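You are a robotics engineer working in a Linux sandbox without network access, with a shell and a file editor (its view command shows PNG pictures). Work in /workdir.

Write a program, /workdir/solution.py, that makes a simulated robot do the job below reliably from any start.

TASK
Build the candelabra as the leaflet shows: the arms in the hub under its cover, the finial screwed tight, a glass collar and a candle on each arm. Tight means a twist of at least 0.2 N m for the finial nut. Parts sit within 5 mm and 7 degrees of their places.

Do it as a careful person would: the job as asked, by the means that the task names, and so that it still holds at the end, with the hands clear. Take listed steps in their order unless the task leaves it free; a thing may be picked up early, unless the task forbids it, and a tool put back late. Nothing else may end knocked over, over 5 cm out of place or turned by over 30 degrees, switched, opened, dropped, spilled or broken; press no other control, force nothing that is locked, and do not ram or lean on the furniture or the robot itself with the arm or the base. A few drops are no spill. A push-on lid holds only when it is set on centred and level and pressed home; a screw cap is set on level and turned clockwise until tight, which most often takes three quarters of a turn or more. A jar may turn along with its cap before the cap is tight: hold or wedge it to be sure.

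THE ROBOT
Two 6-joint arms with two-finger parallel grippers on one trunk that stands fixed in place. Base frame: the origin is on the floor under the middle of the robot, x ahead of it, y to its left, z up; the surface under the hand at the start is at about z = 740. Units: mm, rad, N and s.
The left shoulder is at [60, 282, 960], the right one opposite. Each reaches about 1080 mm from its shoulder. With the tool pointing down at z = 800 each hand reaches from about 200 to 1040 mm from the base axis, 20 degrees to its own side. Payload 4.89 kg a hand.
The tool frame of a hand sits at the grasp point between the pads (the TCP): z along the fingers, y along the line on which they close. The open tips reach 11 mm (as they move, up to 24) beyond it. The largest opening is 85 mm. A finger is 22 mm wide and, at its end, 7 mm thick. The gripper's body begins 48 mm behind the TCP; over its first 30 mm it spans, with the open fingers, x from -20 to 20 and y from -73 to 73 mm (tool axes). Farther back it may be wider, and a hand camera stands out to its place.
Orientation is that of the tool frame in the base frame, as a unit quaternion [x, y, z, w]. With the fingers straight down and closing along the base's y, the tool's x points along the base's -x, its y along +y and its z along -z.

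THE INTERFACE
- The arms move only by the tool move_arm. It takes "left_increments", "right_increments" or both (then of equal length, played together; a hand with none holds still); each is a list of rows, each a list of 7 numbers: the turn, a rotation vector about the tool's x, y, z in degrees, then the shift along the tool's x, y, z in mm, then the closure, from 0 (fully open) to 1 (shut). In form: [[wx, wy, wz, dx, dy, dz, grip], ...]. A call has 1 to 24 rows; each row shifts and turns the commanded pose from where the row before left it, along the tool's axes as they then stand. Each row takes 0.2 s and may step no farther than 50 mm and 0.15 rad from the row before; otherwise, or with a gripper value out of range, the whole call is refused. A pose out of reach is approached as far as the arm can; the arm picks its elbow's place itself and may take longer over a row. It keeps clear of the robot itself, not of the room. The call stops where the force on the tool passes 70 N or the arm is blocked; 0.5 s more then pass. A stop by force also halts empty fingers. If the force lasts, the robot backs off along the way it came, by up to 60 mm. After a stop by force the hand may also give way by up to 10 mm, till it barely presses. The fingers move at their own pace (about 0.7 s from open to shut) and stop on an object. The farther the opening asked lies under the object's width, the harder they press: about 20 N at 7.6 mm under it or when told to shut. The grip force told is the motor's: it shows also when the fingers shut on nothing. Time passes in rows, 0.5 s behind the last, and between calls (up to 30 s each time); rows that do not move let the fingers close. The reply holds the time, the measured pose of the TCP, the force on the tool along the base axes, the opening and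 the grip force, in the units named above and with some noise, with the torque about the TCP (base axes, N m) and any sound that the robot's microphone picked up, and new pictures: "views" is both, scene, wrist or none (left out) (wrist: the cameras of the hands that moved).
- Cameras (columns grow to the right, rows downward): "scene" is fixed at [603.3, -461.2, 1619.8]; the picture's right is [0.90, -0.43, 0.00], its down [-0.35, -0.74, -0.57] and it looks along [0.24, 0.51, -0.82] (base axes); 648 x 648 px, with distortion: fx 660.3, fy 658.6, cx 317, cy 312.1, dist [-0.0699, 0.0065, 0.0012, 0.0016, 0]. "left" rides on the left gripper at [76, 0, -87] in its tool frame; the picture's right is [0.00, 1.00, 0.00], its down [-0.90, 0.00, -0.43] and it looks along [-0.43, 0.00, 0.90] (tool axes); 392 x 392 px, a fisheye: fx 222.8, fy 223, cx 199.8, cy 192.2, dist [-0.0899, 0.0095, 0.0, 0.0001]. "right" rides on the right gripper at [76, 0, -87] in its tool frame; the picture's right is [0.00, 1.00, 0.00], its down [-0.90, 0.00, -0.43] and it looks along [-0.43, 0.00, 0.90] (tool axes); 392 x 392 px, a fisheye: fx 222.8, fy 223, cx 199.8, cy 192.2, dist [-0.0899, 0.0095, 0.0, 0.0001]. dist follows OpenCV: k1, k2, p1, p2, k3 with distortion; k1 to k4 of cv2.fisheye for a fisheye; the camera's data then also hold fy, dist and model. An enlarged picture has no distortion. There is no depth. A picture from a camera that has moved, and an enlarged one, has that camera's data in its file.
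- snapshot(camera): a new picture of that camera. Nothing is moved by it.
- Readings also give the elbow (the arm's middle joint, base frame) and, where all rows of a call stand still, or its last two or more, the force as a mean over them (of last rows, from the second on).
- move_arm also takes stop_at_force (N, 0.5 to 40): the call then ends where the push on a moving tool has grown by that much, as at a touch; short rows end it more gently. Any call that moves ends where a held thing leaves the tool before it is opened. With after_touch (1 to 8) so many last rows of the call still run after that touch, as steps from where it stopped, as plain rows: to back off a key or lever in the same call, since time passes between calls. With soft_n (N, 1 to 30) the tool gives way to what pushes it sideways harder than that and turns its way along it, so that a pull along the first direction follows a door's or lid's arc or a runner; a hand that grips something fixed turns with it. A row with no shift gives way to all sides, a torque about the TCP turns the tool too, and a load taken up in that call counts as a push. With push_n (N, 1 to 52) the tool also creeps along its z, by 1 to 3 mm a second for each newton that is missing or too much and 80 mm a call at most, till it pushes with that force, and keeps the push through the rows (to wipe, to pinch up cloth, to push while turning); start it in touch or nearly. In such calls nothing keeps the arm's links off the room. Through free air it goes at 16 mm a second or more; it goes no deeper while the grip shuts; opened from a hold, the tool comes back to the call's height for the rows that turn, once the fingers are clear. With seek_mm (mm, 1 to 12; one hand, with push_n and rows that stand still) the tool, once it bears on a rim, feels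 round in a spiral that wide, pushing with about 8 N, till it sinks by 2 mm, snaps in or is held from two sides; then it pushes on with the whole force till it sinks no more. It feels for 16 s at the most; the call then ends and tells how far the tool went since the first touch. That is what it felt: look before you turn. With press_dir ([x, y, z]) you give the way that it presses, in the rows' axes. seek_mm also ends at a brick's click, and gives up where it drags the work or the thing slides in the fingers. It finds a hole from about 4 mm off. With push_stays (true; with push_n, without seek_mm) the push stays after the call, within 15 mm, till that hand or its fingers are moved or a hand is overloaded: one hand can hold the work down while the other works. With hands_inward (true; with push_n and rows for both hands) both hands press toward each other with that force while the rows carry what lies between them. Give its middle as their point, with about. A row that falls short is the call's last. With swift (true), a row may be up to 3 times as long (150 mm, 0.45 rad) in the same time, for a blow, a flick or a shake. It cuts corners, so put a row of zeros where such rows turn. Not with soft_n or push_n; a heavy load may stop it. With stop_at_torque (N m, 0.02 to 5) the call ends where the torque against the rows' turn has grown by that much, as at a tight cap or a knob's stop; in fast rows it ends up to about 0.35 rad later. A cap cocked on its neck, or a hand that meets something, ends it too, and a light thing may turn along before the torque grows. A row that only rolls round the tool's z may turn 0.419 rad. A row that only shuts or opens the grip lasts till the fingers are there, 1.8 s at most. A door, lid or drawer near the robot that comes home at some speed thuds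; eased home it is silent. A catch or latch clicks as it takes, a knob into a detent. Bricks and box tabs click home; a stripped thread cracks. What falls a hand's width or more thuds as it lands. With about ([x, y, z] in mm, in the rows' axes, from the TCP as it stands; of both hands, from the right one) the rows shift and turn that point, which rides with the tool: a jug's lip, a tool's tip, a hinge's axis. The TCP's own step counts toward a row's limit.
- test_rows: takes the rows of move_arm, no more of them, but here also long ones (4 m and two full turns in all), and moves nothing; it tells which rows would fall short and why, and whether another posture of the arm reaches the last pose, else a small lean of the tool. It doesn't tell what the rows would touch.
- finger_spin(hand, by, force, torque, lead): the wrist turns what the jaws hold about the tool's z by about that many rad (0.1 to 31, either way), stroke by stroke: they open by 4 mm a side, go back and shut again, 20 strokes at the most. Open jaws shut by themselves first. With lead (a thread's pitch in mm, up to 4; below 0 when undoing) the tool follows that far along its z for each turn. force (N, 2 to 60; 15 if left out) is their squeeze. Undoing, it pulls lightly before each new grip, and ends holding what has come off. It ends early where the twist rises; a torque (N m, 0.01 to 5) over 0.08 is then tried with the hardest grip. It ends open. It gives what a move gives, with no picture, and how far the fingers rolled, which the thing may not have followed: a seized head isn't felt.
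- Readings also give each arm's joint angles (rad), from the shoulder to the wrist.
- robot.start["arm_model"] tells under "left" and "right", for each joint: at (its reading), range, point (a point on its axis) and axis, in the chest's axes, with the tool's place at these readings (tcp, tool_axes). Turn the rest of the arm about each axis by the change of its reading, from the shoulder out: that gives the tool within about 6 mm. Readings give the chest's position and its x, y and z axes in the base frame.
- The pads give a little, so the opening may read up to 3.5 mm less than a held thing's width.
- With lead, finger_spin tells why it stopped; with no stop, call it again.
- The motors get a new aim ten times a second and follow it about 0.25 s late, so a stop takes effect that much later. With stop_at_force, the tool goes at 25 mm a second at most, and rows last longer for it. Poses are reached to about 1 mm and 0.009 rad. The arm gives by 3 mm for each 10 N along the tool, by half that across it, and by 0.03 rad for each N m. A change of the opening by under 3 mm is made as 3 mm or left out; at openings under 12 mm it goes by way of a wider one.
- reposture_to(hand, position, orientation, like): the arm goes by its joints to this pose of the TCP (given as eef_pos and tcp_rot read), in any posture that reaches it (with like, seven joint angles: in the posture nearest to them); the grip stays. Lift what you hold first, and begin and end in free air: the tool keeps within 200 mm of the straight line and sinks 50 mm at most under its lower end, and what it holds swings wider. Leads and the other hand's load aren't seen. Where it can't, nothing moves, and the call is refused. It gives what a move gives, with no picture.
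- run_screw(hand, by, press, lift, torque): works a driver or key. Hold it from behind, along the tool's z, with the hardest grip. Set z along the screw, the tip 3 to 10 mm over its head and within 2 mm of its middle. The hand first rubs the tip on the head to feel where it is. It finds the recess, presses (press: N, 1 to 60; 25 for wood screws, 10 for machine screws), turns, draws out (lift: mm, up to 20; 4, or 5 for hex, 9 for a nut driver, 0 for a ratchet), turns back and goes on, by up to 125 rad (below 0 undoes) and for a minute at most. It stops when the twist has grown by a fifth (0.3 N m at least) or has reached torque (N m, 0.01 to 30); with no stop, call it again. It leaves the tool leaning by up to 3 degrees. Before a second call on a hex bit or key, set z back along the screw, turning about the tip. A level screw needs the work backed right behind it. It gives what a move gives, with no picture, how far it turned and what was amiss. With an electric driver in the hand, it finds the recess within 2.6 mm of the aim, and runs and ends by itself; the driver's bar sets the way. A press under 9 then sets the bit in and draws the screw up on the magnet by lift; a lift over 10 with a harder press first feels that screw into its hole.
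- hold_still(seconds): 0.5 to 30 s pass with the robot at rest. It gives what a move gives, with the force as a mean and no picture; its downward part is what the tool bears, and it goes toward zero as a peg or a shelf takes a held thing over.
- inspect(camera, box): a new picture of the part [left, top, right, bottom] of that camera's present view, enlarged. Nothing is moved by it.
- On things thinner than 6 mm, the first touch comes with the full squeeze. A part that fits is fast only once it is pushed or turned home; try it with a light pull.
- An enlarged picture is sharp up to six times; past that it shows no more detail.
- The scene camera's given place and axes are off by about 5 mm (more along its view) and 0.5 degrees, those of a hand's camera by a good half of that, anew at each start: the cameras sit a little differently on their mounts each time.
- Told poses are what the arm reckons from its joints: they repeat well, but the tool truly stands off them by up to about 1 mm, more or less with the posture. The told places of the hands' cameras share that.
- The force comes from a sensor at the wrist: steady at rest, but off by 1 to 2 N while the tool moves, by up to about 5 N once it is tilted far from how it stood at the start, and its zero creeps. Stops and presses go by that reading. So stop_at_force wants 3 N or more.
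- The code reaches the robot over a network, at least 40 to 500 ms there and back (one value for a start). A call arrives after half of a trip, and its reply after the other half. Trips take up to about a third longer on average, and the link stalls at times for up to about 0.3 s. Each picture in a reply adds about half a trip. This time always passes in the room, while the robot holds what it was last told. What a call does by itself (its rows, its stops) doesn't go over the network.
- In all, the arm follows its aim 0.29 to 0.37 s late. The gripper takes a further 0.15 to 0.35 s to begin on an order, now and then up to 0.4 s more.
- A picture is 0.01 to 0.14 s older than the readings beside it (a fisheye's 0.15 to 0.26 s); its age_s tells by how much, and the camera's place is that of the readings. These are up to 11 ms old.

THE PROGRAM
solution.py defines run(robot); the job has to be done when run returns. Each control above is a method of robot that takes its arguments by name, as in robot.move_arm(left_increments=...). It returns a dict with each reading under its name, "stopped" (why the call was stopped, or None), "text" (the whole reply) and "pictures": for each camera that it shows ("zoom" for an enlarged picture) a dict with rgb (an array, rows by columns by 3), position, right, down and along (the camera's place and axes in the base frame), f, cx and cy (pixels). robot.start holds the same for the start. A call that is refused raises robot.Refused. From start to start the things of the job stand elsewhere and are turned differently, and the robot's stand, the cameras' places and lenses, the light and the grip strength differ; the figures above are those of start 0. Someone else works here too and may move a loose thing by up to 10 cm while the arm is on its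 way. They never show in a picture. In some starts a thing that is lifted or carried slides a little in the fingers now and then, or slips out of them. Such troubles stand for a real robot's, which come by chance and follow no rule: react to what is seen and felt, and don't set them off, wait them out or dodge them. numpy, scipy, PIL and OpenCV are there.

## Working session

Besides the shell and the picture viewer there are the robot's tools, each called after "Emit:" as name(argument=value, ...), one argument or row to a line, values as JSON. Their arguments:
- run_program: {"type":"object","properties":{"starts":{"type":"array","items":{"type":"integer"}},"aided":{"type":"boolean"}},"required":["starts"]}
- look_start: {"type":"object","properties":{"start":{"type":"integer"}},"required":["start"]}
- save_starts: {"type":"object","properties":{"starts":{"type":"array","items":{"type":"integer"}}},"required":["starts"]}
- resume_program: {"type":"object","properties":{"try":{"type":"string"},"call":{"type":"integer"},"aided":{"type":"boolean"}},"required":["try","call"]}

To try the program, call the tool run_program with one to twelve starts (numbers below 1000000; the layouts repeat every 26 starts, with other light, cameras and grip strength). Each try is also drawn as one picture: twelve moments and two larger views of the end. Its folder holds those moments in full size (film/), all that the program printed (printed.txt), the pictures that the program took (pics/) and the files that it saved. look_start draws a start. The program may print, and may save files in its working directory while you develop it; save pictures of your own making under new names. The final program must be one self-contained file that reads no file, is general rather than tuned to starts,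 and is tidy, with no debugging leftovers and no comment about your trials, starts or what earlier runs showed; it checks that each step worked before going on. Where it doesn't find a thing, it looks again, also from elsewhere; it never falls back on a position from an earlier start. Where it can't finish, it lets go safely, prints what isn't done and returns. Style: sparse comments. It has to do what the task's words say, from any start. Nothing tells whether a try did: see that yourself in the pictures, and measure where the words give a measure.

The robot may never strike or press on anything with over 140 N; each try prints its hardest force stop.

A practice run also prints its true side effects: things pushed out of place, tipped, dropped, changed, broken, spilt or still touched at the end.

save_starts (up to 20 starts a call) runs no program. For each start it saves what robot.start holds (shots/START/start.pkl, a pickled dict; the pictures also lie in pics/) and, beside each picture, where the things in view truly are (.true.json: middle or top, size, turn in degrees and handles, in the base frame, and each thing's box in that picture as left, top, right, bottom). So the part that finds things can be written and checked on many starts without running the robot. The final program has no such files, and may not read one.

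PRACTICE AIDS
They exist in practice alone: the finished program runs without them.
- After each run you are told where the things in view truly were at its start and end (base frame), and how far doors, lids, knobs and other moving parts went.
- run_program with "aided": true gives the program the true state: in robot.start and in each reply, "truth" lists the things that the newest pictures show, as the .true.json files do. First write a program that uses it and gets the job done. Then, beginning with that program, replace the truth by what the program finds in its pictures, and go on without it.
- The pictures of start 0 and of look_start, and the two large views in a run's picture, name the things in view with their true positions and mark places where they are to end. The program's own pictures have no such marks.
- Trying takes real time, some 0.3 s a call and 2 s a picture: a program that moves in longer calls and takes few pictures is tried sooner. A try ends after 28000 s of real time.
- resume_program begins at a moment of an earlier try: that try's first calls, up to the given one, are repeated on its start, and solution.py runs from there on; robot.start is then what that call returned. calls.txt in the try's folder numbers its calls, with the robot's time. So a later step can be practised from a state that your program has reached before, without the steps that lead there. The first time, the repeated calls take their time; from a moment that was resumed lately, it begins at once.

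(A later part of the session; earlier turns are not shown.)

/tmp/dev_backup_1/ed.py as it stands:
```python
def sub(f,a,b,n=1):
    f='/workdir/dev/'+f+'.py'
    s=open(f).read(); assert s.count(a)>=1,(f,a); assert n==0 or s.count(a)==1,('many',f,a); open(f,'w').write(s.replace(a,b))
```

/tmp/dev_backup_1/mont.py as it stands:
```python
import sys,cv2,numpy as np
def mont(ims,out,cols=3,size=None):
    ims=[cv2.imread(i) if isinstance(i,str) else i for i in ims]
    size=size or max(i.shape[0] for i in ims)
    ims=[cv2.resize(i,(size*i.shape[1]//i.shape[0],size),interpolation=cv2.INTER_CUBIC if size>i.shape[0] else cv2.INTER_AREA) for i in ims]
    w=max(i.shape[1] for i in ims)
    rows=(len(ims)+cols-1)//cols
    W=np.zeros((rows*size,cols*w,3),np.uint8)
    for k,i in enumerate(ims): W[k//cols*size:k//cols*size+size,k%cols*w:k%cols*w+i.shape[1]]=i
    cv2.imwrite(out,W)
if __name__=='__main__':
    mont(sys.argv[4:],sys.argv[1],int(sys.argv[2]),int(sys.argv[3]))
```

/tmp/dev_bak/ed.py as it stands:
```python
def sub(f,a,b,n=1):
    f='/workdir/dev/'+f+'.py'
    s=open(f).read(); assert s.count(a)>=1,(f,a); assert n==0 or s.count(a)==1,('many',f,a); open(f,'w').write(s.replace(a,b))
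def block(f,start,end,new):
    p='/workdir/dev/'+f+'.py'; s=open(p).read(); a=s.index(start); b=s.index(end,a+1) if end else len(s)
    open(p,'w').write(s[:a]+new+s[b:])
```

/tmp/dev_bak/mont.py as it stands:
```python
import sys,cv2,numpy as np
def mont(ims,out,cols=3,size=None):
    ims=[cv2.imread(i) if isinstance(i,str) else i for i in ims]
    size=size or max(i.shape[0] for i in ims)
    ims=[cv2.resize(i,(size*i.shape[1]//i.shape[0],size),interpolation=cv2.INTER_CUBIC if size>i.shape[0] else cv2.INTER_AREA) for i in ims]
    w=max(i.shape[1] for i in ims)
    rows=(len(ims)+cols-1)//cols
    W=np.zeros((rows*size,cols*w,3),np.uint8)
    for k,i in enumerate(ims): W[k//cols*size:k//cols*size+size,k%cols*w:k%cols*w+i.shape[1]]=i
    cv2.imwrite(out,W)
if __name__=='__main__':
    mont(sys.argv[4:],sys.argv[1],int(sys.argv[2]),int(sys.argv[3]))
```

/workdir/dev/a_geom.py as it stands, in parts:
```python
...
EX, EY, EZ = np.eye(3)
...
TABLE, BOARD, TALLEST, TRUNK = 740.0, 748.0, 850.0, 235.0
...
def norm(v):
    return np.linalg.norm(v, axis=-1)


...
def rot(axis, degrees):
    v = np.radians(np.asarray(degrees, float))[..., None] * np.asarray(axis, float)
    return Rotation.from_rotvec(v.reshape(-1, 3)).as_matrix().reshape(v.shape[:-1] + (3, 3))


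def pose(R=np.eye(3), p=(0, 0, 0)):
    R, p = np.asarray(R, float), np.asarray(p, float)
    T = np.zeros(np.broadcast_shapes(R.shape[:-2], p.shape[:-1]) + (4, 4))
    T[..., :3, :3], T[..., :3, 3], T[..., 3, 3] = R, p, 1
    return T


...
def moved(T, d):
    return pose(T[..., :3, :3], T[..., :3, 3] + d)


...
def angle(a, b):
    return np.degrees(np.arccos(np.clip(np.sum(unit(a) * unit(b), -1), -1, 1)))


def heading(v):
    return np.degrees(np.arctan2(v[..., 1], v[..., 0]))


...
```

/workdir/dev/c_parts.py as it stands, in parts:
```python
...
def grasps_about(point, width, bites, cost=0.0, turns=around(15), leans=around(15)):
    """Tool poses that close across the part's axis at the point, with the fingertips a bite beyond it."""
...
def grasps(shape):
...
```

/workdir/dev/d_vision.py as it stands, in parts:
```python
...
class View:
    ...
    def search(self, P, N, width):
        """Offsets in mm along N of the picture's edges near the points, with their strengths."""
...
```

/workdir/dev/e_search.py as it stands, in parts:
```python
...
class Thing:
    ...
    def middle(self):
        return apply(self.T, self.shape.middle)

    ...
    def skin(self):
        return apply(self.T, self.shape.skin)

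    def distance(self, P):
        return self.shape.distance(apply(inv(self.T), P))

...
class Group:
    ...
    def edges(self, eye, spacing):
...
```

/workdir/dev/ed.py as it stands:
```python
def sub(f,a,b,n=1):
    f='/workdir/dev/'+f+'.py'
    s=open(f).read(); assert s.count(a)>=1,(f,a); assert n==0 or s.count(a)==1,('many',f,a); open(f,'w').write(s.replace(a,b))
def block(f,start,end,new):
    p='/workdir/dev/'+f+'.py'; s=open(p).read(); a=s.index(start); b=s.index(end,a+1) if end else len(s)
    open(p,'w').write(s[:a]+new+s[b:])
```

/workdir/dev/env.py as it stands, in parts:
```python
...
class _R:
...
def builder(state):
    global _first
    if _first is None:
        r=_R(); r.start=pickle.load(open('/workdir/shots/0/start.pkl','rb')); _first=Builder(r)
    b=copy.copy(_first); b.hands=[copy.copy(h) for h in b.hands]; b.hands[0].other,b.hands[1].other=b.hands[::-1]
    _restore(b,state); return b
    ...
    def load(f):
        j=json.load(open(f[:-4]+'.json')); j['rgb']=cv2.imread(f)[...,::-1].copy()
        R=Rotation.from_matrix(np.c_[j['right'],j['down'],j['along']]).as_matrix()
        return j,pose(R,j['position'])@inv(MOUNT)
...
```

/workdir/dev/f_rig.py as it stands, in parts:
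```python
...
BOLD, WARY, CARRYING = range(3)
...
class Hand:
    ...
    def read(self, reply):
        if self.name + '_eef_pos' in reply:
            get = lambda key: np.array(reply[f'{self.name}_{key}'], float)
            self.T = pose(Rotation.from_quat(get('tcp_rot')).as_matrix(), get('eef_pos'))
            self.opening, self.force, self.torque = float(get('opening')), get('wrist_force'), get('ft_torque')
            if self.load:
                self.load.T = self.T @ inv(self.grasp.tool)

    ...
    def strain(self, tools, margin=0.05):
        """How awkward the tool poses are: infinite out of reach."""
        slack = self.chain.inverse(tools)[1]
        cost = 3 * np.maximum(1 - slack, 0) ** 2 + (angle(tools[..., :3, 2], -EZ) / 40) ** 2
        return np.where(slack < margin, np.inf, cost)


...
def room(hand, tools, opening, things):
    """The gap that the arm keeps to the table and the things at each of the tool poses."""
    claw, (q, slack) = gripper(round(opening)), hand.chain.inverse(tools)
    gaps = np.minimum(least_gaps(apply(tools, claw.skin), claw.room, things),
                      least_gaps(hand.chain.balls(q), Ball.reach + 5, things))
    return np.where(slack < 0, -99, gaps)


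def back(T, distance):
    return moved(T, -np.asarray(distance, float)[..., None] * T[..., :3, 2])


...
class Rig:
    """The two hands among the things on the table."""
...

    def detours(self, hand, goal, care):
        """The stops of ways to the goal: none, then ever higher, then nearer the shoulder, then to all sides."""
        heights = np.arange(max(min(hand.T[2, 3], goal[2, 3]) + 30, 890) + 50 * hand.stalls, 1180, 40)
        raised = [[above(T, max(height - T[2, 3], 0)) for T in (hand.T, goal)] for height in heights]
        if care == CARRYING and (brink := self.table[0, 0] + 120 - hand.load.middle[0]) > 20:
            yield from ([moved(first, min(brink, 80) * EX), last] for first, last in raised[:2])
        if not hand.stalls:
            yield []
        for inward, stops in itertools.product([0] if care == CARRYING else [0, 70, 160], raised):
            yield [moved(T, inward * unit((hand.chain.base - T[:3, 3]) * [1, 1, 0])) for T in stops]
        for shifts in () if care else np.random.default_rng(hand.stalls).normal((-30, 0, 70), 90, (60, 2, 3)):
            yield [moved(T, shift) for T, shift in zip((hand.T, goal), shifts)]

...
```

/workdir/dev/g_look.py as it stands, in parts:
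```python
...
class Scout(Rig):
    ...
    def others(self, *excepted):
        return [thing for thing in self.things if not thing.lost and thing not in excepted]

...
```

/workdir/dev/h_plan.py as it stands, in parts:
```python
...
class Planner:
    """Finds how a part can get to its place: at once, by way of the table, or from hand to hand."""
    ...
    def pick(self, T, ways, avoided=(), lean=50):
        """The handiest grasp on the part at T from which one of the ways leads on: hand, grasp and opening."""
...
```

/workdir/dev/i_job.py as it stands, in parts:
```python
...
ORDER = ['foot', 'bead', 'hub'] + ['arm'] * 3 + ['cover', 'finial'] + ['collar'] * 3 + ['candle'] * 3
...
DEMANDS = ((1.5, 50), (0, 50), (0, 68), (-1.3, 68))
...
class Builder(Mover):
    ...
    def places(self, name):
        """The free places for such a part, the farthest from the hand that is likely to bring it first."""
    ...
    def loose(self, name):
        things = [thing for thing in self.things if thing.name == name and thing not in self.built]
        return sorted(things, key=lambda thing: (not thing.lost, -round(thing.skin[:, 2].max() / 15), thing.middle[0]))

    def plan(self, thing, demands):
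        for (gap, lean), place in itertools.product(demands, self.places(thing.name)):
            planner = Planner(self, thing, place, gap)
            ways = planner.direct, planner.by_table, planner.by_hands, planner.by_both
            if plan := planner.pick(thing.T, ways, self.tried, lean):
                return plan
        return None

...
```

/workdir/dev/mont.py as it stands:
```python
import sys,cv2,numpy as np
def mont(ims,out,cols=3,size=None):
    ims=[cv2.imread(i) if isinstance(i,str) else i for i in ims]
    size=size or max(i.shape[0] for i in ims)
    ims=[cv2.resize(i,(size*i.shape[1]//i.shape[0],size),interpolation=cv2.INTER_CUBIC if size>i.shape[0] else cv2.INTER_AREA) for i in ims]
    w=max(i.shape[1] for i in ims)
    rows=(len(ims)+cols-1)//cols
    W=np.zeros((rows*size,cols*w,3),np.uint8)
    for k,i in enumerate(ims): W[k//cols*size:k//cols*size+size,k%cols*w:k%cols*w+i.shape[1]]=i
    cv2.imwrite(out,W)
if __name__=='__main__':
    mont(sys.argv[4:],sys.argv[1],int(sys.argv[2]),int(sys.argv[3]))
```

```bash
cd /workdir
cat dev/c_parts.py; for s in 80 82 ; do echo == $s; n=$(grep -n "DROP candle" runs/031_start$s/log.txt | tail -1 | cut -d: -f1); sed -n "$((n-3)),$((n+12))p" runs/031_start$s/log.txt | cut -c1-220; done
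```

```text
# ---------------------------------------------------------------- the kit

SEAT, BEAD_HEIGHT, HUB_TOP, HUB_HEIGHT, COVER_HEIGHT, ROD_TOP = 40.0, 46.0, 29.7, 41.0, 22.0, 162.0
SOCKET_RADIUS, PEG, CUP, PAN, CUP_FLOOR, CUP_RIM = 19.1, 25.5, 80.0, 10.8, 16.0, 38.8


def opening_of(x, y, z):
    return np.array([(-1, -1, 0), (1, -1, 0), (1, 1, 0), (-1, 1, 0)]) * [5.25, 4.25, 0] + [x, y, z]


def attitudes(tilts, turns):
    return np.array([rot(EZ, turn) @ rot(EX, tilt) for tilt in tilts for turn in turns])


def around(step):
    return np.arange(0, 360, step)


def attitudes_all(step):
    tilts = np.arange(0, 181, step)
    counts = np.maximum(np.round(360 / step * np.sin(np.radians(tilts))), 1)
    return np.concatenate([rot(EZ, around(360 / count)) @ rot(EX, tilt) for tilt, count in zip(tilts, counts)])


def make_parts():
    flat, tipped = attitudes([0], [0]), attitudes([14], around(60))
    over = np.r_[attitudes([180], [0]), attitudes([166], around(60))]
    any_way = np.r_[flat, tipped, over, attitudes([35, 90, 145], around(20))]

    foot = Shape('foot', 3.0).lathe([
        (0, 0), (60, 0), (60, 5.8), (48, 10.5, 0), (36, 15.5, 0), (19.9, 21.6, 1), (8.5, 27, 0), (14, SEAT - 1, 0),
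        (14, SEAT), (4, SEAT, 0.5), (4, ROD_TOP - 1, 0.5), (3.2, ROD_TOP, 1.5), (0, ROD_TOP)])
    foot.finish(zones=('z', 15, 45), rests=flat)

    belly = [(25.9 * np.cos(a), 23 + 25.9 * np.sin(a), 0) for a in np.linspace(-1.093, 1.093, 9)]
    bead = Shape('bead').lathe([(4.5, 1.5, 2), (6.1, 0, 2), *belly, (4.5, BEAD_HEIGHT, 2), (4.5, 1.5)])
    bead.finish(zones=('r', 8), rests=attitudes_all(18))

    hub = Shape('hub').lathe([(4.5, 1.5), (6.1, 0), (27.5, 0, 0.5), (29, 1.5, 0.5), (29, HUB_TOP), (10, HUB_TOP, 0.5),
                              (10, HUB_HEIGHT), (4.5, HUB_HEIGHT), (4.5, 1.5)])
    for turn in around(120):
        hub.prism(opening_of(SOCKET_RADIUS, 0, HUB_TOP) @ rot(EZ, turn).T, 0, weight=2.0, hole=True)
    spun = (np.r_[flat, tipped][:, None] @ rot(EZ, np.arange(0, 120, 15))).reshape(-1, 3, 3)
    hub.finish(zones=('r', 11, 26), usual=(0, 28),
               rests=np.r_[spun, attitudes([90], around(15)), attitudes([158], around(30)), over])

    knots = [(9, 5), (18, 4.85), (28, 0.5), (38, -10.2), (50, -19), (64, -21), (73, -17), (81, 0)]
    arm = Shape('arm').box((-5, -4, -PEG), (5, 4, 0)).box((-5, -5.75, 0), (10.4, 5.75, 10.45))
    arm.tube(CubicSpline(np.arange(8), knots)(np.linspace(0, 7, 80)), 3.85)
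    arm.lathe([(0, -0.4), (4.5, -0.4, 0.5), (18, 7.75, 0.7), (18, PAN), (12.5, PAN, 0.5), (12.5, CUP_RIM),
               (10.9, CUP_RIM), (9.6, CUP_RIM - 1.2, 0.5), (9.6, CUP_FLOOR, 0.3), (0, CUP_FLOOR)], (CUP, 0, 0))
    lies = [(0, 2), (25, 0), (52, -5), (70, 0), (86, 5), (102, 7), (94, 18), (140, 0), (180, 0)]
    lies = [rot(EY, -pitch) @ rot(EX, roll) for tilt, pitch in lies for roll in {tilt, -tilt % 360}]
    arm.finish(zones=('x', 12, 61), usual=(0, 115), rests=(rot(EZ, around(6))[:, None] @ lies).reshape(-1, 3, 3))

    cover = Shape('cover').lathe([
        (4.6, 1.5), (6.2, 0), (27, 0), (27.3, 5), (26.2, 11), (22.3, 16.5, 0), (18.3, 20.5, 0), (11, COVER_HEIGHT, 0),
        (4.6, COVER_HEIGHT, 2), (4.6, 1.5)])
    cover.finish(zones=('r', 8), usual=(0, 28), rests=any_way)

    finial = Shape('finial', 1.5).lathe([
        (0, 12), (3.8, 12, 0.3), (3.8, 1), (5.4, 0), (10.8, 0, 0), (13.8, 2.25), (13.8, 15.4), (5.15, 21.3, 0.7),
        (8.05, 28.5), (1.6, 42), (0, 42)])
    finial.finish(zones=('z', 8, 20), usual=(55, 130), rests=np.r_[flat, tipped, attitudes([72, 90, 112], around(10))])

    collar = Shape('collar').lathe([(13.45, 1.5), (15, 0), (19, 0, 0), (24.4, 3, 0), (28.1, 8, 0), (29, 14, 0),
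                                    (27.2, 20), (13.45, 20), (13.45, 1.5)])
    collar.finish(zones=('r', 16), usual=(0, 28), rests=any_way)

    candle = Shape('candle').lathe([(0, 0), (8, 0), (9, 1), (9.3, 75.7), (7.1, 87.85, 0), (2.1, 94), (0, 94)])
    candle.finish(zones=('z', 40, 74), usual=(0, 10), rests=np.r_[flat, attitudes([70, 90, 108], around(6))])
    return [foot, bead, hub, arm, cover, finial, collar, candle]


def make_fixtures():
    headings = attitudes([0], np.arange(-120, -59, 2))
    rack = Shape('rack', 4.0).box((-120, -125, 0), (120, 125, 8))
    for y in (-80, 0, 80):
        rack.box((-47, y - 8, 8), (-31, y + 8, 13), 0.5)
        rack.box((-108.5, y - 9, 8), (-87.5, y + 9, 29), 0.5).socket((-98, y, 29), 19, 1.0)
    rack.lathe([(0, 8), (4, 8), (4, 18), (2.5, 19), (0, 19)], (76, -67, 0)).finish(zones=('z', 8.5), rests=headings)

    tray = Shape('tray', 4.0).box((-120, -125, 0), (120, 125, 8))
    for x in (-75, 0, 75):
        tray.lathe([(11, 8), (17.5, 8), (17.5, 24), (11, 24), (11, 8)], (x, 85, 0))
    tray.finish(zones=('z', 8.5), rests=headings)

    slope = unit([0, -260, 151])
    sheet = np.array([(-210, 0, 5), (210, 0, 5), (210, 151, 265), (-210, 151, 265)], float)
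    leaflet = Shape('leaflet', 8.0).prism(sheet, 0, slope)
    leaflet.skins.append(np.linspace(resample(sheet[[0, 3]], 8), resample(sheet[[1, 2]], 8), 53).reshape(-1, 3))
    leaflet.solids.append(lambda P: np.maximum(box_distance(P, (0, 96, 132), (210, 97, 133)), (P - sheet[0]) @ slope))
    leaflet.finish(zones=('x', -209, 209), rests=attitudes([0], np.arange(-106, -73, 1.0)))
    leaflet.reach += 30
    return [rack, tray, leaflet]


# ---------------------------------------------------------------- the hand

MOUNT = pose(np.array([(0, 1, 0), unit([-0.9028, 0, -0.43]), unit([-0.43, 0, 0.9028])]).T, (76, 0, -87))


def fingertip(opening):
    return np.sqrt(57.15 ** 2 - (opening / 2 - 4.5) ** 2) - 32.2


def pad_shape(opening):
    tip, corner, half, length = fingertip(opening) - 0.5, 4.3, 11.2, 37.5
    a = np.linspace(0, np.pi / 2, 4)
    end = np.c_[half - corner + corner * np.cos(a), tip - corner + corner * np.sin(a)]
    outline = np.r_[[(half, tip - length)], end, end[::-1] * [-1, 1], [(-half, tip - length)]]
    shape = Shape('pads', 1.5)
    for side in (1, -1):
        y = side * (opening / 2 + 0.4)
        face = np.insert(outline, 1, y, 1)
        shape.prism(face[::side], 6.4, -side * EY)
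        seam = resample([(half, y + side * 1.3, tip - length), (half, y + side * 1.3, tip - corner)], 1.5)
        shape.crease(seam, EZ, EX, EX, 1.0)
        shape.skins.append(face)
        centre = (0, y + side * 3.2, tip - length / 2 - 1)
        shape.solids.append(functools.partial(box_distance, centre=centre, half=(half, 3.2, length / 2 - 1)))
    return shape.finish()


class Gripper:
    """The hand at one opening, as boxes in the tool frame; each skin point has the room that it wants."""
    name = 'hand'

    def __init__(self, opening):
        w, tip = opening / 2, fingertip(opening)
        boxes = []

        def bar(a, b, wide, thick, room):
            a, b = np.array(a, float), np.array(b, float)
            along = unit(b - a)
            side = EX if abs(along[0]) < 0.5 else EY
            frame = pose(np.c_[side, np.cross(along, side), along], (a + b) / 2)
            boxes.append((frame, (wide / 2, thick / 2, norm(b - a) / 2), room))

        crank = np.radians(-4 + 44 * (1 - opening / 85))
        for s in (1, -1):
            elbow = (0, s * (31 + 33 * np.cos(crank)), -90 + 33 * np.sin(crank))
            bar((0, s * (w + 3.4), tip - 37.5), (0, s * (w + 3.4), tip), 22, 6.8, 0)
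            bar((0, s * (w + 10), tip - 42), (0, s * (w + 10), tip - 6.5), 22, 6.5, 0)
            bar((0, s * (w + 8), tip - 40), (0, s * 13, -90), 36, 12, 2)
            bar((0, s * (w + 6), tip - 45), (0, s * (w + 33), tip - 51), 26, 13, 2)
            bar((0, s * (w + 26), tip - 48), elbow, 24, 14, 3)
            bar((0, s * 30, -88), elbow, 24, 16, 3)
        bar((0, 0, -48), (0, 0, -66), 32, 50, 1.5)
        bar((0, 0, -66), (0, 0, -100), 36, 82, 2)
        bar((0, 0, -95), (0, 0, -185), 72, 72, 4)
        bar((-44, 0, -82), (-44, 0, -129), 28, 92, 4)
        bar((90.5, 0, -117), (78, 0, -90.5), 30, 30, 4)
        bar((30, 0, -127), (80, 0, -108), 16, 12, 4)
        self.frames = np.array([b[0] for b in boxes])
        self.into, self.halves = inv(self.frames), np.array([b[1] for b in boxes])
        skins, rooms = [], []
        for frame, half, room in boxes:
            P = lattice(*[resample([[-h], [h]], (3.5, 7, 7, 9, 12)[int(room)])[:, 0] for h in half])
            skins.append(apply(frame, P[box_distance(P, 0, np.array(half)) > -0.01]))
            rooms.append(np.full(len(skins[-1]), float(room)))
        skin, room = np.concatenate(skins), np.concatenate(rooms)
        outside = self.distance(skin) > -1
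        self.skin, self.room = skin[outside], room[outside]
        self.middle, self.reach = np.array([0, 0, -80.0]), 135.0

    def distance(self, P):
        return box_distance(apply(self.into, P.reshape(-1, 3)), 0, self.halves[:, None]).min(0).reshape(P.shape[:-1])

    def covers(self, eye, P):
        start = apply(self.into, eye)[:, None]
        ray = apply(self.into, P) - start + 1e-9
        a, b = (-self.halves[:, None] - start) / ray, (self.halves[:, None] - start) / ray
        enter, leave = np.minimum(a, b).max(-1), np.maximum(a, b).min(-1)
        return ((enter < leave) & (enter > 0.1) & (enter < 0.992)).any(0)


@functools.lru_cache(None)
def gripper(opening):
    return Gripper(opening)


class Ball:
    name, middle, reach = 'limb', np.zeros(3), 60.0

    def distance(self, P):
        return norm(P) - self.reach

    def covers(self, eye, P):
        ray = unit(eye - P)
        along = -np.sum(P * ray, -1)
        return (along > 0) & (along < norm(eye - P)) & (norm(P + along[:, None] * ray) < self.reach)


Grasp = collections.namedtuple('Grasp', 'tool width cost kind')


def grasps_about(point, width, bites, cost=0.0, turns=around(15), leans=around(15)):
    """Tool poses that close across the part's axis at the point, with the fingertips a bite beyond it."""
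    found = []
    for (k, bite), lean in itertools.product(enumerate(bites), leans):
        for R in rot(EZ, turns) @ rot(EY, lean) @ DOWN:
            tool = pose(R, point + (bite - fingertip(width)) * R[:, 2])
            blind = (max(30 - angle(apply(tool, MOUNT[:3, 3]) - np.multiply(point, [1, 1, 0]), EZ), 0) / 13) ** 2
            found.append(Grasp(tool, width, cost + blind + 0.6 * k, (bite, lean)))
    return found


@functools.lru_cache(None)
def grasps(shape):
    if shape.name == 'arm':
        found = grasps_about((4, 0, 6.5), 11.5, (4.5, 3), 0, turns=[0, 180], leans=range(-40, 41, 8))
        found += grasps_about((CUP, 0, 27), 25, (9, 5), 0.5)
        found = [grasp._replace(kind=k) for k, grasp in enumerate(found)]
    else:
        height, width, bites = {
            'foot': (140, 8, (12,)), 'bead': (23, 51, (11, 7)), 'hub': (22, 58, (8, 4)),
            'cover': (6, 54, (3.5, 1.5, -0.5)), 'collar': (14, 58, (8, 4)), 'finial': (9, 27, (6, 3)),
            'candle': (62, 18, (12, 6))}[shape.name]
        found = grasps_about((0, 0, height), width, bites)

    def fits(grasp):
        claw = gripper(round(grasp.width) + 3)
        return (shape.distance(apply(grasp.tool, claw.skin)) - claw.room).min() > 0
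    return [grasp for grasp in found if fits(grasp)]
== 80
 579  1816s gripped candle 17.30 [-0.40 -0.50 1.00] 42.80
 580  1818s set on candle right [784.32 141.91 868.92] 36 29.18
 580  1818s route candle 2 2 [788.76 -254.34 848.03] [896.85 142.10 1008.65]
 581  1821s DROP candle [860.19 -117.45 941.37]
 584  1823s TROUBLE the candle slipped out of the fingers
 584  1823s CHECKPOINT trouble 11 t= 1310.00
 595  1840s found candle [910.85 -143.04 756.59] 0.25
 601  1851s examined candle (([911.12 -143.76 756.31], 90.09, 0.33), ([911.12 -143.77 756.31], 90.09, 0.33), ([878.27 -119.82 798.27], 0.03, 0.10))
 601  1851s    truth candle at [911.12 -143.77 756.31] err [0.12 -0.77 -0.69] tilt 90.09 91 yaw 55.05 54.00
 607  1873s examined candle (([900.88 -180.78 795.29], 0.02, 0.43), ([900.88 -180.78 795.29], 0.02, 0.43), ([900.91 -180.75 795.29], 0.02, 0.42))
 607  1873s    truth candle at [900.88 -180.78 795.29] err [-0.12 -1.78 0.29] tilt 0.02 0 yaw -89.50 -93.00
 607  1873s take candle right (18, 0.00, (12, 330)) 44 29.99 30.00
 611  1878s recheck [0.02 0.60 0.10] 0.44
 614  1883s gripped candle 17.30 [0.50 0.60 1.40] 42.80
 615  1884s set on candle right [784.32 141.91 868.92] 36 28.82
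 615  1884s route candle 2 2 [788.74 -180.38 847.78] [900.31 142.08 1008.65]
== 82
 561  1711s gripped candle 17.90 [-0.10 0.20 0.10] 34.00
 562  1712s set on candle right [638.38 42.66 870.54] 36 1.63
 562  1712s route candle 2 2 [635.73 -210.72 848.98] [891.45 39.09 1010.27]
 563  1714s DROP candle [832.57 -153.10 898.99]
 566  1716s TROUBLE the candle slipped out of the fingers
 566  1716s CHECKPOINT trouble 13 t= 1262.00
 577  1733s found candle [820.51 -207.42 757.81] 0.29
 583  1741s examined candle (([820.06 -207.33 756.99], 90.50, 0.32), ([820.06 -207.33 756.99], 90.51, 0.32), ([836.26 -161.15 768.66], 111.71, 0.06))
 583  1741s    truth candle at [820.06 -207.33 756.99] err [0.06 0.67 0.99] tilt 90.50 91 yaw -14.12 -9.00
 583  1754s TROUBLE no candle can be grasped
 583  1754s CHECKPOINT trouble 13 t= 1287.30
 589  1765s examined candle (([820.09 -207.33 756.81], 91.05, 0.32), ([820.09 -207.33 756.81], 91.05, 0.32), ([820.58 -207.66 794.15], 6.57, 0.17))
 589  1765s    truth candle at [820.09 -207.33 756.81] err [0.09 0.67 0.81] tilt 91.05 91 yaw -14.16 -9.00
 589  1780s TROUBLE no candle can be grasped
 589  1780s CHECKPOINT trouble 13 t= 1303.50
 595  1790s examined candle (([820.07 -207.22 756.37], 90.50, 0.33), ([820.07 -207.22 756.37], 90.50, 0.33), ([836.19 -160.59 768.06], 112.20, 0.06))
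```

```bash
cd /workdir; python3 - <<'E'
import glob,re
import numpy as np
for d in sorted(glob.glob('runs/031*')):
    L=open(d+'/log.txt').read().splitlines()
    for i,l in enumerate(L):
        m=re.search(r'DROP (\w+) \[(.*)\]',l)
        if m:
            p=np.array(m.group(2).split(),float)
            nx=next((x for x in L[i:] if 'truth '+m.group(1) in x),'')
            k=L.index(nx,i) if nx else len(L)-1
            q=np.array(re.search(r'at \[(.*?)\]',nx).group(1).split(),float) if nx else p*np.nan
            print(d[-2:],m.group(1).ljust(7),p.round(),'->',q.round(),'dist',np.linalg.norm((p-q)[:2]).round(),re.search(r'tilt \S+',nx).group(0) if nx else '', 'calls',int(L[k].split()[0])-int(l.split()[0]))
E
grep -h "low way" runs/031*/log.txt | tr '\n' ' '; grep -n -B3 -A12 "not seen in" runs/031_start87/log.txt | cut -c1-200 | head -50
```

```text
78 foot    [776. 124. 843.] -> [nan nan nan] dist nan  calls 268
78 arm     [943. 421. 910.] -> [936. 403. 754.] dist 19.0 tilt 81.48 calls 21
78 arm     [935. 403. 891.] -> [964. 459. 753.] dist 63.0 tilt 84.89 calls 20
79 foot    [788.  81. 844.] -> [nan nan nan] dist nan  calls 605
79 hub     [722. 285. 875.] -> [721. 258. 765.] dist 27.0 tilt 8.87 calls 20
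79 collar  [802. -93. 870.] -> [802. -91. 764.] dist 2.0 tilt 19.25 calls 20
79 collar  [ 963. -272.  876.] -> [ 962. -272.  750.] dist 1.0 tilt 0.04 calls 20
79 candle  [848. -11. 915.] -> [845. -14. 788.] dist 4.0 tilt 0.00 calls 21
80 foot    [797.  83. 843.] -> [nan nan nan] dist nan  calls 604
80 bead    [721. 325. 903.] -> [727. 322. 771.] dist 7.0 tilt 104.41 calls 26
80 arm     [795. 435. 879.] -> [794. 449. 760.] dist 15.0 tilt 85.54 calls 20
80 candle  [ 860. -117.  941.] -> [ 911. -144.  756.] dist 57.0 tilt 90.09 calls 20
81 arm     [687. 625. 855.] -> [688. 644. 753.] dist 19.0 tilt 86.05 calls 20
81 arm     [688. 643. 891.] -> [652. 691. 753.] dist 60.0 tilt 85.60 calls 20
82 arm     [707. 540. 857.] -> [674. 554. 758.] dist 35.0 tilt 117.68 calls 20
82 candle  [ 833. -153.  899.] -> [ 820. -207.  757.] dist 56.0 tilt 90.50 calls 20
83 foot    [770. -95. 844.] -> [nan nan nan] dist nan  calls 2038
83 hub     [712. 225. 904.] -> [720. 226. 769.] dist 8.0 tilt 0.03 calls 20
83 arm     [995. 265. 910.] -> [nan nan nan] dist nan  calls 1831
84 foot    [734. 252. 844.] -> [nan nan nan] dist nan  calls 566
84 arm     [800. 552. 875.] -> [756. 554. 761.] dist 44.0 tilt 85.66 calls 23
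84 candle  [906. -53. 934.] -> [879. -60. 796.] dist 28.0 tilt 41.79 calls 26
84 candle  [877.  33. 855.] -> [879.  29. 796.] dist 4.0 tilt 0.02 calls 21
85 foot    [768.  87. 843.] -> [nan nan nan] dist nan  calls 711
85 bead    [721. 205. 886.] -> [698. 235. 763.] dist 38.0 tilt 74.51 calls 25
85 finial  [956. -90. 863.] -> [927. -86. 756.] dist 29.0 tilt 129.17 calls 82
85 finial  [915. -83. 865.] -> [922. -82. 755.] dist 7.0 tilt 129.61 calls 20
85 candle  [ 862. -204.  876.] -> [ 823. -172.  758.] dist 51.0 tilt 90.76 calls 20
86 arm     [650. 408. 938.] -> [nan nan nan] dist nan  calls 1821
87 bead    [759. 268. 851.] -> [770. 275. 764.] dist 12.0 tilt 0.03 calls 20
87 finial  [ 730. -223.  837.] -> [ 701. -256.  759.] dist 44.0 tilt 111.90 calls 20
87 candle  [ 872. -161.  932.] -> [ 832. -139.  766.] dist 45.0 tilt 106.34 calls 20
88 foot    [763. 137. 843.] -> [nan nan nan] dist nan  calls 640
88 hub     [886. 292. 903.] -> [884. 285. 767.] dist 8.0 tilt 13.19 calls 20
88 cover   [712. -36. 904.] -> [704. -40. 754.] dist 8.0 tilt 166.56 calls 20
88 collar  [ 803. -241.  880.] -> [ 802. -239.  758.] dist 2.0 tilt 0.01 calls 20
88 candle  [ 813. -158.  912.] -> [ 748. -162.  756.] dist 66.0 tilt 90.81 calls 20
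89 candle  [ 868. -114.  939.] -> [ 924. -130.  756.] dist 58.0 tilt 90.34 calls 29
  94   770s low way 18.63   76   652s low way 20.28  120   784s low way 17.62   71   650s low way 19.02   85   711s low way 19.17   82   664s low way 20.35   90   687s low way 19.85   95   647s low way 18.54   96   676s low way 19.38   76   652s low way 16.17   70   395s low way 18.86   64   594s low way 20.52 94- 193   883s aligned (hub) [0.00 -0.00 -0.01] 0.53
95- 193   883s aligned (hub) [0.01 0.00 0.00] 0.52
96- 194   888s measured arm 0.13 [13.90 0.94 33.83] [-0.15 38.65 0.12]
97: 194   888s TROUBLE the arm is not seen in the fingers
98- 194   888s CHECKPOINT trouble 3 t= 476.80
99- 194   888s set on arm left [709.36 103.32 856.97] 29.50 0.32
100- 196   893s load arm False 0.07 0.08 [-1.94 0.68 -2.06]
101- 200   898s tracked hub True [-0.02 -0.04 0.07] [-0.00 -0.02 0.00] 0.55
102- 200   898s aligned (hub) [-0.03 0.02 -0.00] 0.53
103- 200   898s aligned (hub) [0.02 -0.01 0.01] 0.50
104- 200   899s tracked hub True [-0.00 -0.00 0.01] [-0.00 -0.02 -0.00] 0.55
105- 200   899s aligned (hub) [0.00 -0.00 -0.01] 0.53
106- 200   899s aligned (hub) [0.00 0.00 0.00] 0.50
107- 201   902s measured arm 0.13 [14.23 0.93 33.54] [-0.17 38.65 0.13]
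108: 201   902s TROUBLE the arm is not seen in the fingers
109- 201   902s CHECKPOINT trouble 3 t= 487.60
110- 201   902s put down arm [812.58 53.40 765.54]
111- 201   902s route arm 2 0 [762.83 50.00 796.89] [859.00 99.96 949.10]
112- 203   909s TROUBLE the arm slipped out of the fingers
113- 203   909s CHECKPOINT trouble 3 t= 498.30
114- 218   934s found arm [856.04 88.89 753.73] 0.28
115- 224   947s examined arm (([855.90 88.41 753.53], 85.04, 0.39), ([855.90 88.40 753.53], 85.06, 0.39), ([892.03 96.13 760.22], 76.27, 0.07))
116- 224   947s    truth arm at [855.90 88.40 753.53] err [-0.10 0.40 0.53] tilt 85.06 85 yaw 3.35 4.00
117- 224   950s take arm left (25, 0.50, 482) 51 9.25 90.00
118- 228   956s recheck [-0.82 0.40 0.04] 0.34
119- 231   960s gripped arm 25.20 [-0.40 -0.40 -1.40] 23.50
120- 232   962s hand over left [757.99 -52.77 875.30] (11.50, 0.00, 11)
```

```bash
cd /workdir; ls runs/031_start83/film | head -20; python3 - <<'E'
import sys; sys.path.insert(0,'dev')
import glob,cv2,numpy as np
from mont import mont
ims=[cv2.imread(sorted(glob.glob(f'runs/031_start{s}/film/*.png'))[k]) for s,k in ((83,5),(78,-3))]
print([i.shape for i in ims])
mont(ims,'m1.png',2,640)
E
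```

```text
00_0s.png
01_141s.png
02_265s.png
03_515s.png
04_1002s.png
05_1565s.png
06_1932s.png
07_2659s.png
08_3655s.png
09_4746s.png
10_5272s.png
11_5965s.png
[(400, 640, 3), (400, 640, 3)]
```

View /workdir/runs/031_start83/film.png

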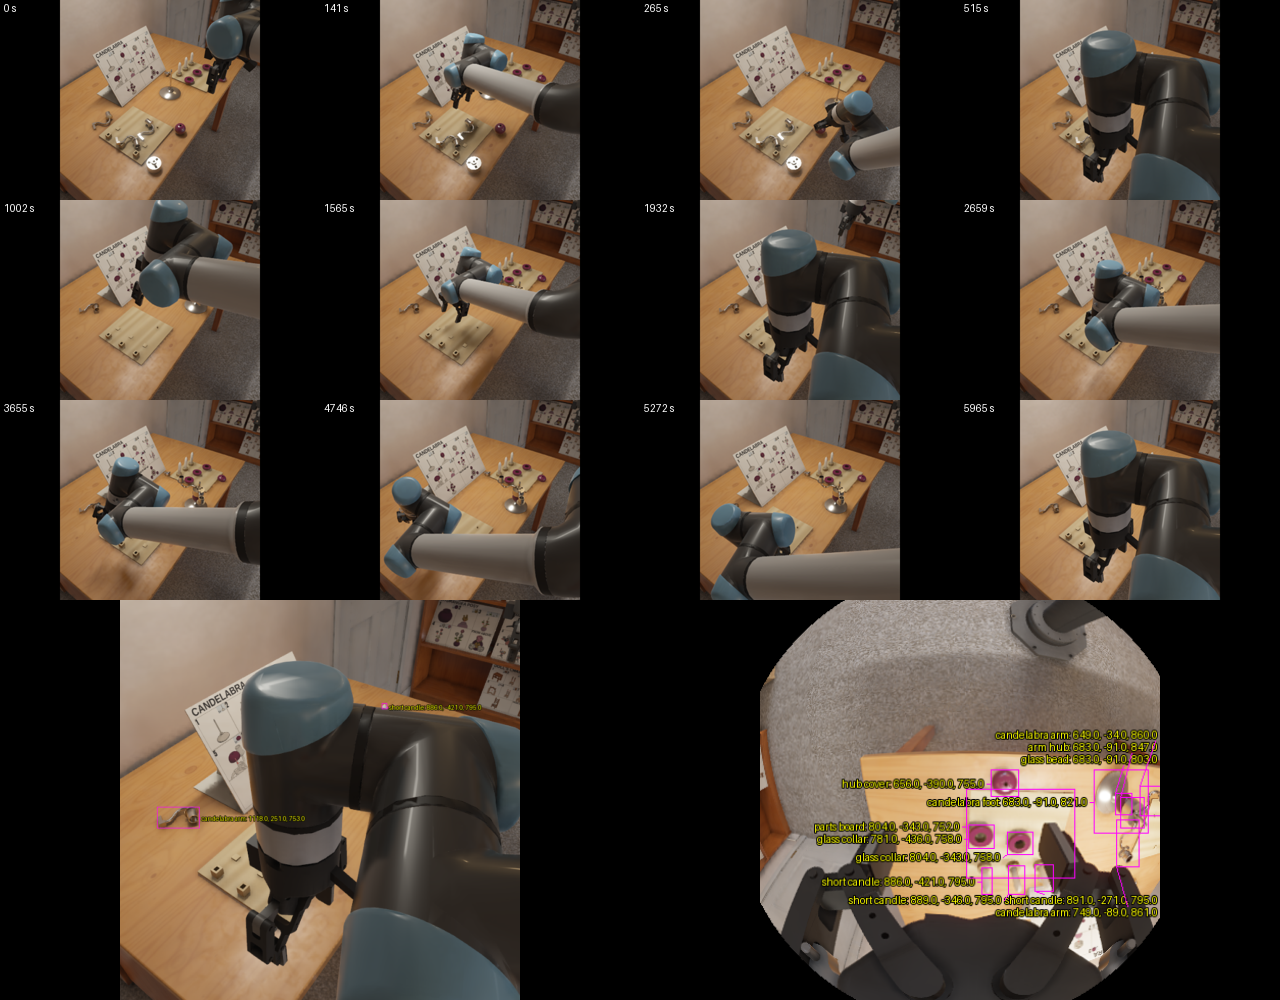

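```bash
cd /workdir; grep -n -A14 "DROP foot" runs/031_start84/log.txt | cut -c1-200 | head -24; sed -n 80,96p runs/031_start87/log.txt | cut -c1-200; grep -n -B12 -A3 "TROUBLE the finial slipped" runs/031_start85/log.txt | cut -c1-180 | sed -n 1,70p
```

```text
36:  91   690s DROP foot [733.70 251.75 843.66]
37-  94   693s DROP failed 7.60
38-  95   694s put down foot [686.00 210.00 740.00]
39-  95   694s route foot 2 2 [686.01 210.00 846.00] [729.01 247.07 876.00]
40-  97   698s down [684.23 208.18 762.88] [-0.70 -1.00 -7.30]
41- 106   708s work [684.49 208.75 821.60] [-0.00 0.00 0.00] 0.45
42- 106   708s CHECKPOINT step 1 t= 225.40
43- 112   722s bore 0.21 0.93 19.84
44- 112   723s examined bead (([719.37 413.00 770.99], 0.00, 0.55))
45- 112   723s    truth bead at [719.37 413.00 770.99] err [0.37 -0.00 -0.01] tilt 0.00 0 yaw 0.00 25.00
46- 112   723s take bead left (51, 0.60, (7, 330)) 77 30.00 30.00
47- 117   733s recheck [0.71 0.25 0.54] 0.55
48- 120   738s gripped bead 49.60 [-1.50 -1.40 -2.30] 31.70
49- 121   740s set on bead left [684.48 208.75 780.60] 69 29.93
50- 121   740s route bead 2 0 [684.49 208.76 800.01] [718.53 404.64 995.60]
 170   835s    truth hub at [690.60 103.31 847.41] err [0.60 0.31 0.41] tilt 0.01 0 yaw 0.00 150.00
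 170   835s CHECKPOINT step 3 t= 425.20
 177   848s examined arm (([810.76 477.41 784.53], 0.55, 0.38), ([810.76 477.41 784.53], 0.55, 0.38), ([810.76 477.41 784.53], 0.55, 0.38))
 177   848s    truth arm at [810.76 477.41 784.53] err [0.76 0.41 0.53] tilt 0.55 0 yaw -94.40 -94.00
 177   849s take arm left (11.50, 0.00, 10) 37.50 0.55 0.00
 181   857s recheck [-0.78 -0.94 0.17] 0.36
 184   861s gripped arm 11.90 [-0.60 -0.30 -0.70] 22.90
 185   864s set on arm left [709.69 103.31 856.61] 29.50 0.27
 185   864s route arm 2 2 [756.21 103.31 832.48] [809.64 476.17 958.75]
 189   875s load arm False 0.07 0.07 [-1.94 0.66 -2.06]
 193   883s tracked hub True [-0.32 -0.02 0.33] [-0.00 -0.03 0.14] 0.55
 193   883s aligned (hub) [-0.05 0.06 0.05] 0.53
 193   883s aligned (hub) [0.01 -0.04 0.00] 0.52
 193   883s tracked hub True [-0.00 -0.01 0.01] [0.00 -0.03 -0.03] 0.56
 193   883s aligned (hub) [0.00 -0.00 -0.01] 0.53
 193   883s aligned (hub) [0.01 0.00 0.00] 0.52
 194   888s measured arm 0.13 [13.90 0.94 33.83] [-0.15 38.65 0.12]
192- 331  1118s lowered 1.80 [-0.60 -0.10 0.60] [0.02 -0.08 0.00]
193- 335  1122s confirm cover [0.26 0.27 0.78] [-0.06 -3.03 -0.00] 0.47
194- 335  1122s    truth cover at [685.26 109.47 878.09] err [0.26 -0.53 0.09] tilt 0.00 0 yaw -45.00 129.00
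195- 335  1122s CHECKPOINT step 7 t= 788.60
196- 342  1130s examined finial (([955.30 -88.94 754.83], 89.83, 0.38), ([955.31 -88.95 754.83], 89.82, 0.38), ([966.92 -87.55 753.04], 94.35, 0.09))
197- 342  1130s    truth finial at [955.30 -88.94 754.83] err [0.30 -0.94 1.83] tilt 89.83 90 yaw -105.98 164.00
198- 342  1142s take finial right (27, 0.60, (3, 75)) 53 21.03 75.00
199- 346  1151s recheck [0.60 -0.58 0.05] 0.39
200- 349  1154s gripped finial 26.70 [0.00 0.20 0.50] 28.50
201- 350  1156s hand over right [714.68 -89.16 861.87] (27, 0.00, (6, 0))
202- 350  1156s route finial 2 2 [720.00 -89.92 798.74] [956.10 -80.00 885.55]
203- 351  1158s DROP finial [956.00 -89.92 863.19]
204: 354  1161s TROUBLE the finial slipped out of the fingers
205- 354  1161s CHECKPOINT trouble 7 t= 833.90
206- 365  1178s found finial [917.79 -94.70 758.10] 0.12
207- 372  1196s examined finial (([920.32 -79.78 764.01], 98.03, 0.10), ([917.93 -99.93 770.15], 65.80, 0.11), ([913.51 -100.71 747.43], 119.36, 0.11))
--
210- 378  1215s found finial [855.06 -162.86 759.62] 0.04
211- 384  1226s examined finial ()
212- 384  1228s found finial [849.98 -242.10 761.25] 0.04
213- 390  1241s examined finial ()
214- 390  1244s found finial [882.57 -13.67 757.80] 0.04
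215- 396  1260s examined finial ()
216- 427  1301s found finial [920.58 -80.86 758.01] 0.12
217- 433  1316s examined finial (([927.42 -85.87 755.99], 129.17, 0.46), ([914.19 -85.92 767.09], 14.71, 0.08), ([927.29 -90.46 756.19], 75.31, 0.08))
218- 433  1316s    truth finial at [927.42 -85.87 755.99] err [0.42 -0.87 0.99] tilt 129.17 130 yaw 116.82 136.00
219- 433  1320s take finial right (27, 0.60, (3, 225)) 53 16.29 135.00
220- 437  1327s recheck [0.36 -0.03 -0.11] 0.47
221- 440  1333s gripped finial 26.70 [-1.30 0.30 1.10] 28.80
222: 441  1336s TROUBLE the finial slipped out of the fingers
223- 441  1336s CHECKPOINT trouble 7 t= 1011.40
224- 453  1355s found finial [921.77 -84.73 755.27] 0.18
225- 460  1371s examined finial (([921.59 -83.35 755.82], 129.18, 0.44), ([913.37 -75.08 761.32], 82.98, 0.10), ([911.44 -87.88 767.07], 7.55, 0.09))
--
231- 473  1406s gripped candle 17.30 [-0.50 0.20 0.80] 29.20
232- 474  1408s put down candle [855.97 24.99 740.00]
233- 474  1408s route candle 2 2 [856.00 -71.70 812.00] [877.03 25.00 863.13]
234- 477  1413s down [856.09 24.84 743.33] [-0.30 -0.40 1.10]
235- 486  1428s examined finial (([921.46 -83.46 755.84], 129.04, 0.47), ([921.46 -83.46 755.83], 129.01, 0.46), ([908.91 -83.54 771.40], 18.71, 0.09))
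236- 486  1428s    truth finial at [921.46 -83.46 755.84] err [-0.54 -0.46 0.84] tilt 129.04 130 yaw 97.83 138.00
237- 486  1429s take finial right (27, 0.00, (6, 225)) 53 7.31 135.00
238- 490  1436s recheck [0.82 -0.15 -0.05] 0.47
239- 493  1441s gripped finial 26.50 [-0.50 0.20 0.30] 28.80
240- 494  1444s hand over right [729.88 -97.10 1032.87] (27, 0.00, (6, 0))
241- 494  1444s route finial 1 2 [720.00 -83.94 823.84] [923.21 -78.08 1040.00]
242- 495  1446s DROP finial [915.25 -83.48 864.84]
243: 498  1449s TROUBLE the finial slipped out of the fingers
244- 498  1449s CHECKPOINT trouble 7 t= 1137.40
245- 509  1466s found finial [922.16 -82.70 755.49] 0.25
246- 515  1476s examined finial (([922.30 -81.75 755.45], 129.61, 0.41), ([918.14 -75.93 761.47], 74.43, 0.12), ([924.23 -71.53 752.82], 122.81, 0.11))
```

```bash
cd /workdir; cat > dev/mc.py <<'E'
"""how often a part at rest anywhere gets a plan: mc.py name count [seed]"""
exec(open('/workdir/dev/env.py').read())
Rig.note=lambda *a:None
@functools.lru_cache(None)
def stages(name):
    out=[]
    for f in sorted(glob.glob('/workdir/runs/03[01]*/state_*.pkl')):
        s=pickle.load(open(f,'rb'))
        if s['tag']=='step' and len(s['built'])<14 and ORDER[len(s['built'])]==name: out.append(s)
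    return out
LIES={'candle':[rot(EX,90.4)],'arm':[rot(EY,-5)@rot(EX,r) for r in (85.3,-85.3)]*2+[rot(EY,-7)@rot(EX,r) for r in (102,-102,117,-117)],
      'finial':[rot(EX,a) for a in (0,90,112,129)],'collar':[rot(EX,a) for a in (0,0,15,180,166)],'cover':[rot(EX,a) for a in (0,15,180,166)],
      'hub':[rot(EX,a) for a in (0,10,90,158)],'bead':[rot(EX,a) for a in (0,40,74,104,140,180)]}
def scene(name,rng):
    while True:
        S=stages(name); b=builder(S[rng.integers(len(S))]); t=b.loose(name)[0]
        R=rot(EZ,rng.uniform(0,360))@LIES[name][rng.integers(len(LIES[name]))]
        xy=t.middle[:2]+(b.built[0].middle-t.middle)[:2]*rng.uniform(0,.5)**2*2+rng.normal(0,40,2)
        if not (b.table[0]+25<xy).all() or xy[1]>b.table[1,1]-25: continue
        low=((t.shape.skin-t.shape.middle)@R[2]).min()
        for g in (TABLE,BOARD):
            t.T=pose(R,np.r_[xy,g-low]-R@t.shape.middle)
            if min(o.distance(t.skin).min() for o in b.others(t))>-0.5: return b,t
def outcome(b,t):
    for k,d in enumerate(DEMANDS):
        if p:=b.plan(t,[d]): return f'plan{k}',p
    near=[o for o in t.near(b.others(*b.built),110) if o.name in ORDER]
    for o in sorted(near,key=lambda o:o.distance(t.skin).min()):
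        o.lost=True
        if b.plan(t,DEMANDS[1:2]): return 'way',None
    return 'NONE',None
if __name__=='__main__' and sys.argv[2:]:
    for name in sys.argv[1].split(','):
        rng=np.random.default_rng(int((sys.argv[3:] or [0])[0])); res=collections.Counter(); t0=time.time()
        for k in range(int(sys.argv[2])):
            b,t=scene(name,rng); r,p=outcome(b,t); res[r]+=1
            if r=='NONE': print(' ',name,k,t.middle.round(),'tilt',angle(t.T[:3,2],EZ).round(),'z-heading',heading(t.T[:3,2]).round(),'x-heading',heading(t.T[:3,0]).round(),
                                sorted([(round(o.distance(t.skin[t.skin[:,2]>BOARD+3]).min()),o.name) for o in b.others(t)])[:2],flush=True)
        print(name,dict(res),f'{time.time()-t0:.0f}s',flush=True)
E
(timeout 560 python3 dev/mc.py arm 60 > /tmp/m1.txt 2>&1 &  timeout 560 python3 dev/mc.py finial,collar,cover,hub,bead 20 > /tmp/m2.txt 2>&1; wait); cat /tmp/m1.txt /tmp/m2.txt; grep -B2 "DROP arm" runs/031_start86/log.txt | cut -c1-200
```

```text
  arm 1 [690.  53. 761.] tilt 117.0 z-heading -85.0 x-heading 1.0 [(16, 'foot'), (50, 'bead')]
  arm 43 [759.  95. 769.] tilt 117.0 z-heading -57.0 x-heading -143.0 [(1, 'foot'), (17, 'bead')]
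arm {'plan0': 58, 'NONE': 2} 92s
finial {'plan0': 17, 'plan2': 2, 'plan1': 1} 50s
collar {'plan0': 20} 50s
cover {'plan0': 20} 34s
hub {'plan0': 20} 28s
bead {'plan0': 20} 18s
 218   892s hand over left [677.37 -99.13 875.22] (11.50, 0.00, 10)
 218   892s route arm 2 2 [649.36 -80.00 791.51] [720.00 408.10 948.30]
 219   895s DROP arm [649.96 408.40 937.71]
```

```bash
cd /workdir; python3 - <<'E'
import sys; sys.path.insert(0,'dev')
from ed import *
sub('c_parts',"""        found = grasps_about((0, 0, height), width, bites)
""","""        found = grasps_about((0, 0, height), width, bites)
    if shape.name == 'candle':  # for one that lies: by its lower end, to be passed on, or with the very fingertips
        found += grasps_about((0, 0, 22), width, (7, 4), 1.0, leans=[75, 90, 105, 255, 270, 285])
        found += grasps_about((0, 0, height), width, (3,), 1.5)
""")
sub('f_rig',"""        if care == CARRYING and (brink := self.table[0, 0] + 120 - hand.load.middle[0]) > 20:
            yield from ([moved(first, min(brink, 80) * EX), last] for first, last in raised[:2])
""","""        if care == CARRYING and norm(inward := self.inward(hand.load.middle)) > 20:
            for low in [moved(hand.T, inward + 0.7 * norm(inward) * EZ)], []:
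                yield from ([*low, moved(first, inward), last] for first, last in raised[:5])
""")
sub('f_rig',"""    def detours(self, hand, goal, care):
""","""    def inward(self, P):
        \"\"\"A step from the point away from the table's edges.\"\"\"
        return np.r_[np.clip(np.clip(P[:2], *self.table + [[130], [-130]]) - P[:2], -90, 90), 0]

    def detours(self, hand, goal, care):
""")
E
cat > /tmp/t.py <<'E'
exec(open('/workdir/dev/env.py').read())
f=sorted(glob.glob('/workdir/runs/031_start78/state_*.pkl'),key=lambda f:int(f.split('_')[-1][:-4]))[-1]
b=builder(pickle.load(open(f,'rb'))); t=b.loose('arm')[0]
print(t.middle,t.T[:3,:3], [(o.name,o.middle,round(o.distance(t.skin).min())) for o in t.near(b.others(t),60)])
place=b.places('arm')[0]
for gap in (0,-1.3):
    P=Planner(b,t,place,gap)
    for h in b.hands:
        tools=t.T@np.array([g.tool for g in P.grasps]); ok=angle(tools[:,:3,2],-EZ)<68
        st=h.strain(tools,.15)+h.strain(back(tools,75))
        ks=np.flatnonzero(ok&np.isfinite(st))
        print(h.name,ok.sum(),len(ks),sorted([(round(room(h,tools[k,None],P.grasps[k].width+4,P.things)[0],1),P.grasps[k].width,round(angle(tools[k,:3,2],-EZ))) for k in ks])[-6:])
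    print(P.pick(t.T,[P.aside],(),68))
E
(python3 /tmp/t.py > /tmp/m1.txt 2>&1 &  timeout 560 python3 dev/mc.py candle 40 > /tmp/m2.txt 2>&1; wait); cat /tmp/m1.txt /tmp/m2.txt
```

```text
[964.34 459.51 752.97] [[ 0.88 -0.07 -0.48]
 [-0.46  0.14 -0.88]
 [ 0.13  0.99  0.09]] [('leaflet', array([1071.38,  205.08,  875.97]), 1), ('rack', array([784.04, 398.49, 755.52]), 7)]
left 204 108 [(np.float64(-2.1), 25, 38), (np.float64(-2.1), 25, 38), (np.float64(-1.9), 25, 38), (np.float64(-1.9), 25, 38), (np.float64(-0.5), 25, 42), (np.float64(-0.5), 25, 42)]
right 204 0 []
None
left 204 108 [(np.float64(-2.1), 25, 38), (np.float64(-2.1), 25, 38), (np.float64(-1.9), 25, 38), (np.float64(-1.9), 25, 38), (np.float64(-0.5), 25, 42), (np.float64(-0.5), 25, 42)]
right 204 0 []
None
  candle 10 [950.  -9. 749.] tilt 90.0 z-heading 118.0 x-heading -152.0 [(7, 'tray'), (34, 'leaflet')]
  candle 24 [932. -24. 749.] tilt 90.0 z-heading 135.0 x-heading -135.0 [(4, 'tray'), (17, 'leaflet')]
  candle 37 [750.   8. 749.] tilt 90.0 z-heading 67.0 x-heading 157.0 [(8, 'foot'), (19, 'tray')]
candle {'plan0': 28, 'plan1': 8, 'plan3': 1, 'NONE': 3} 285s
```

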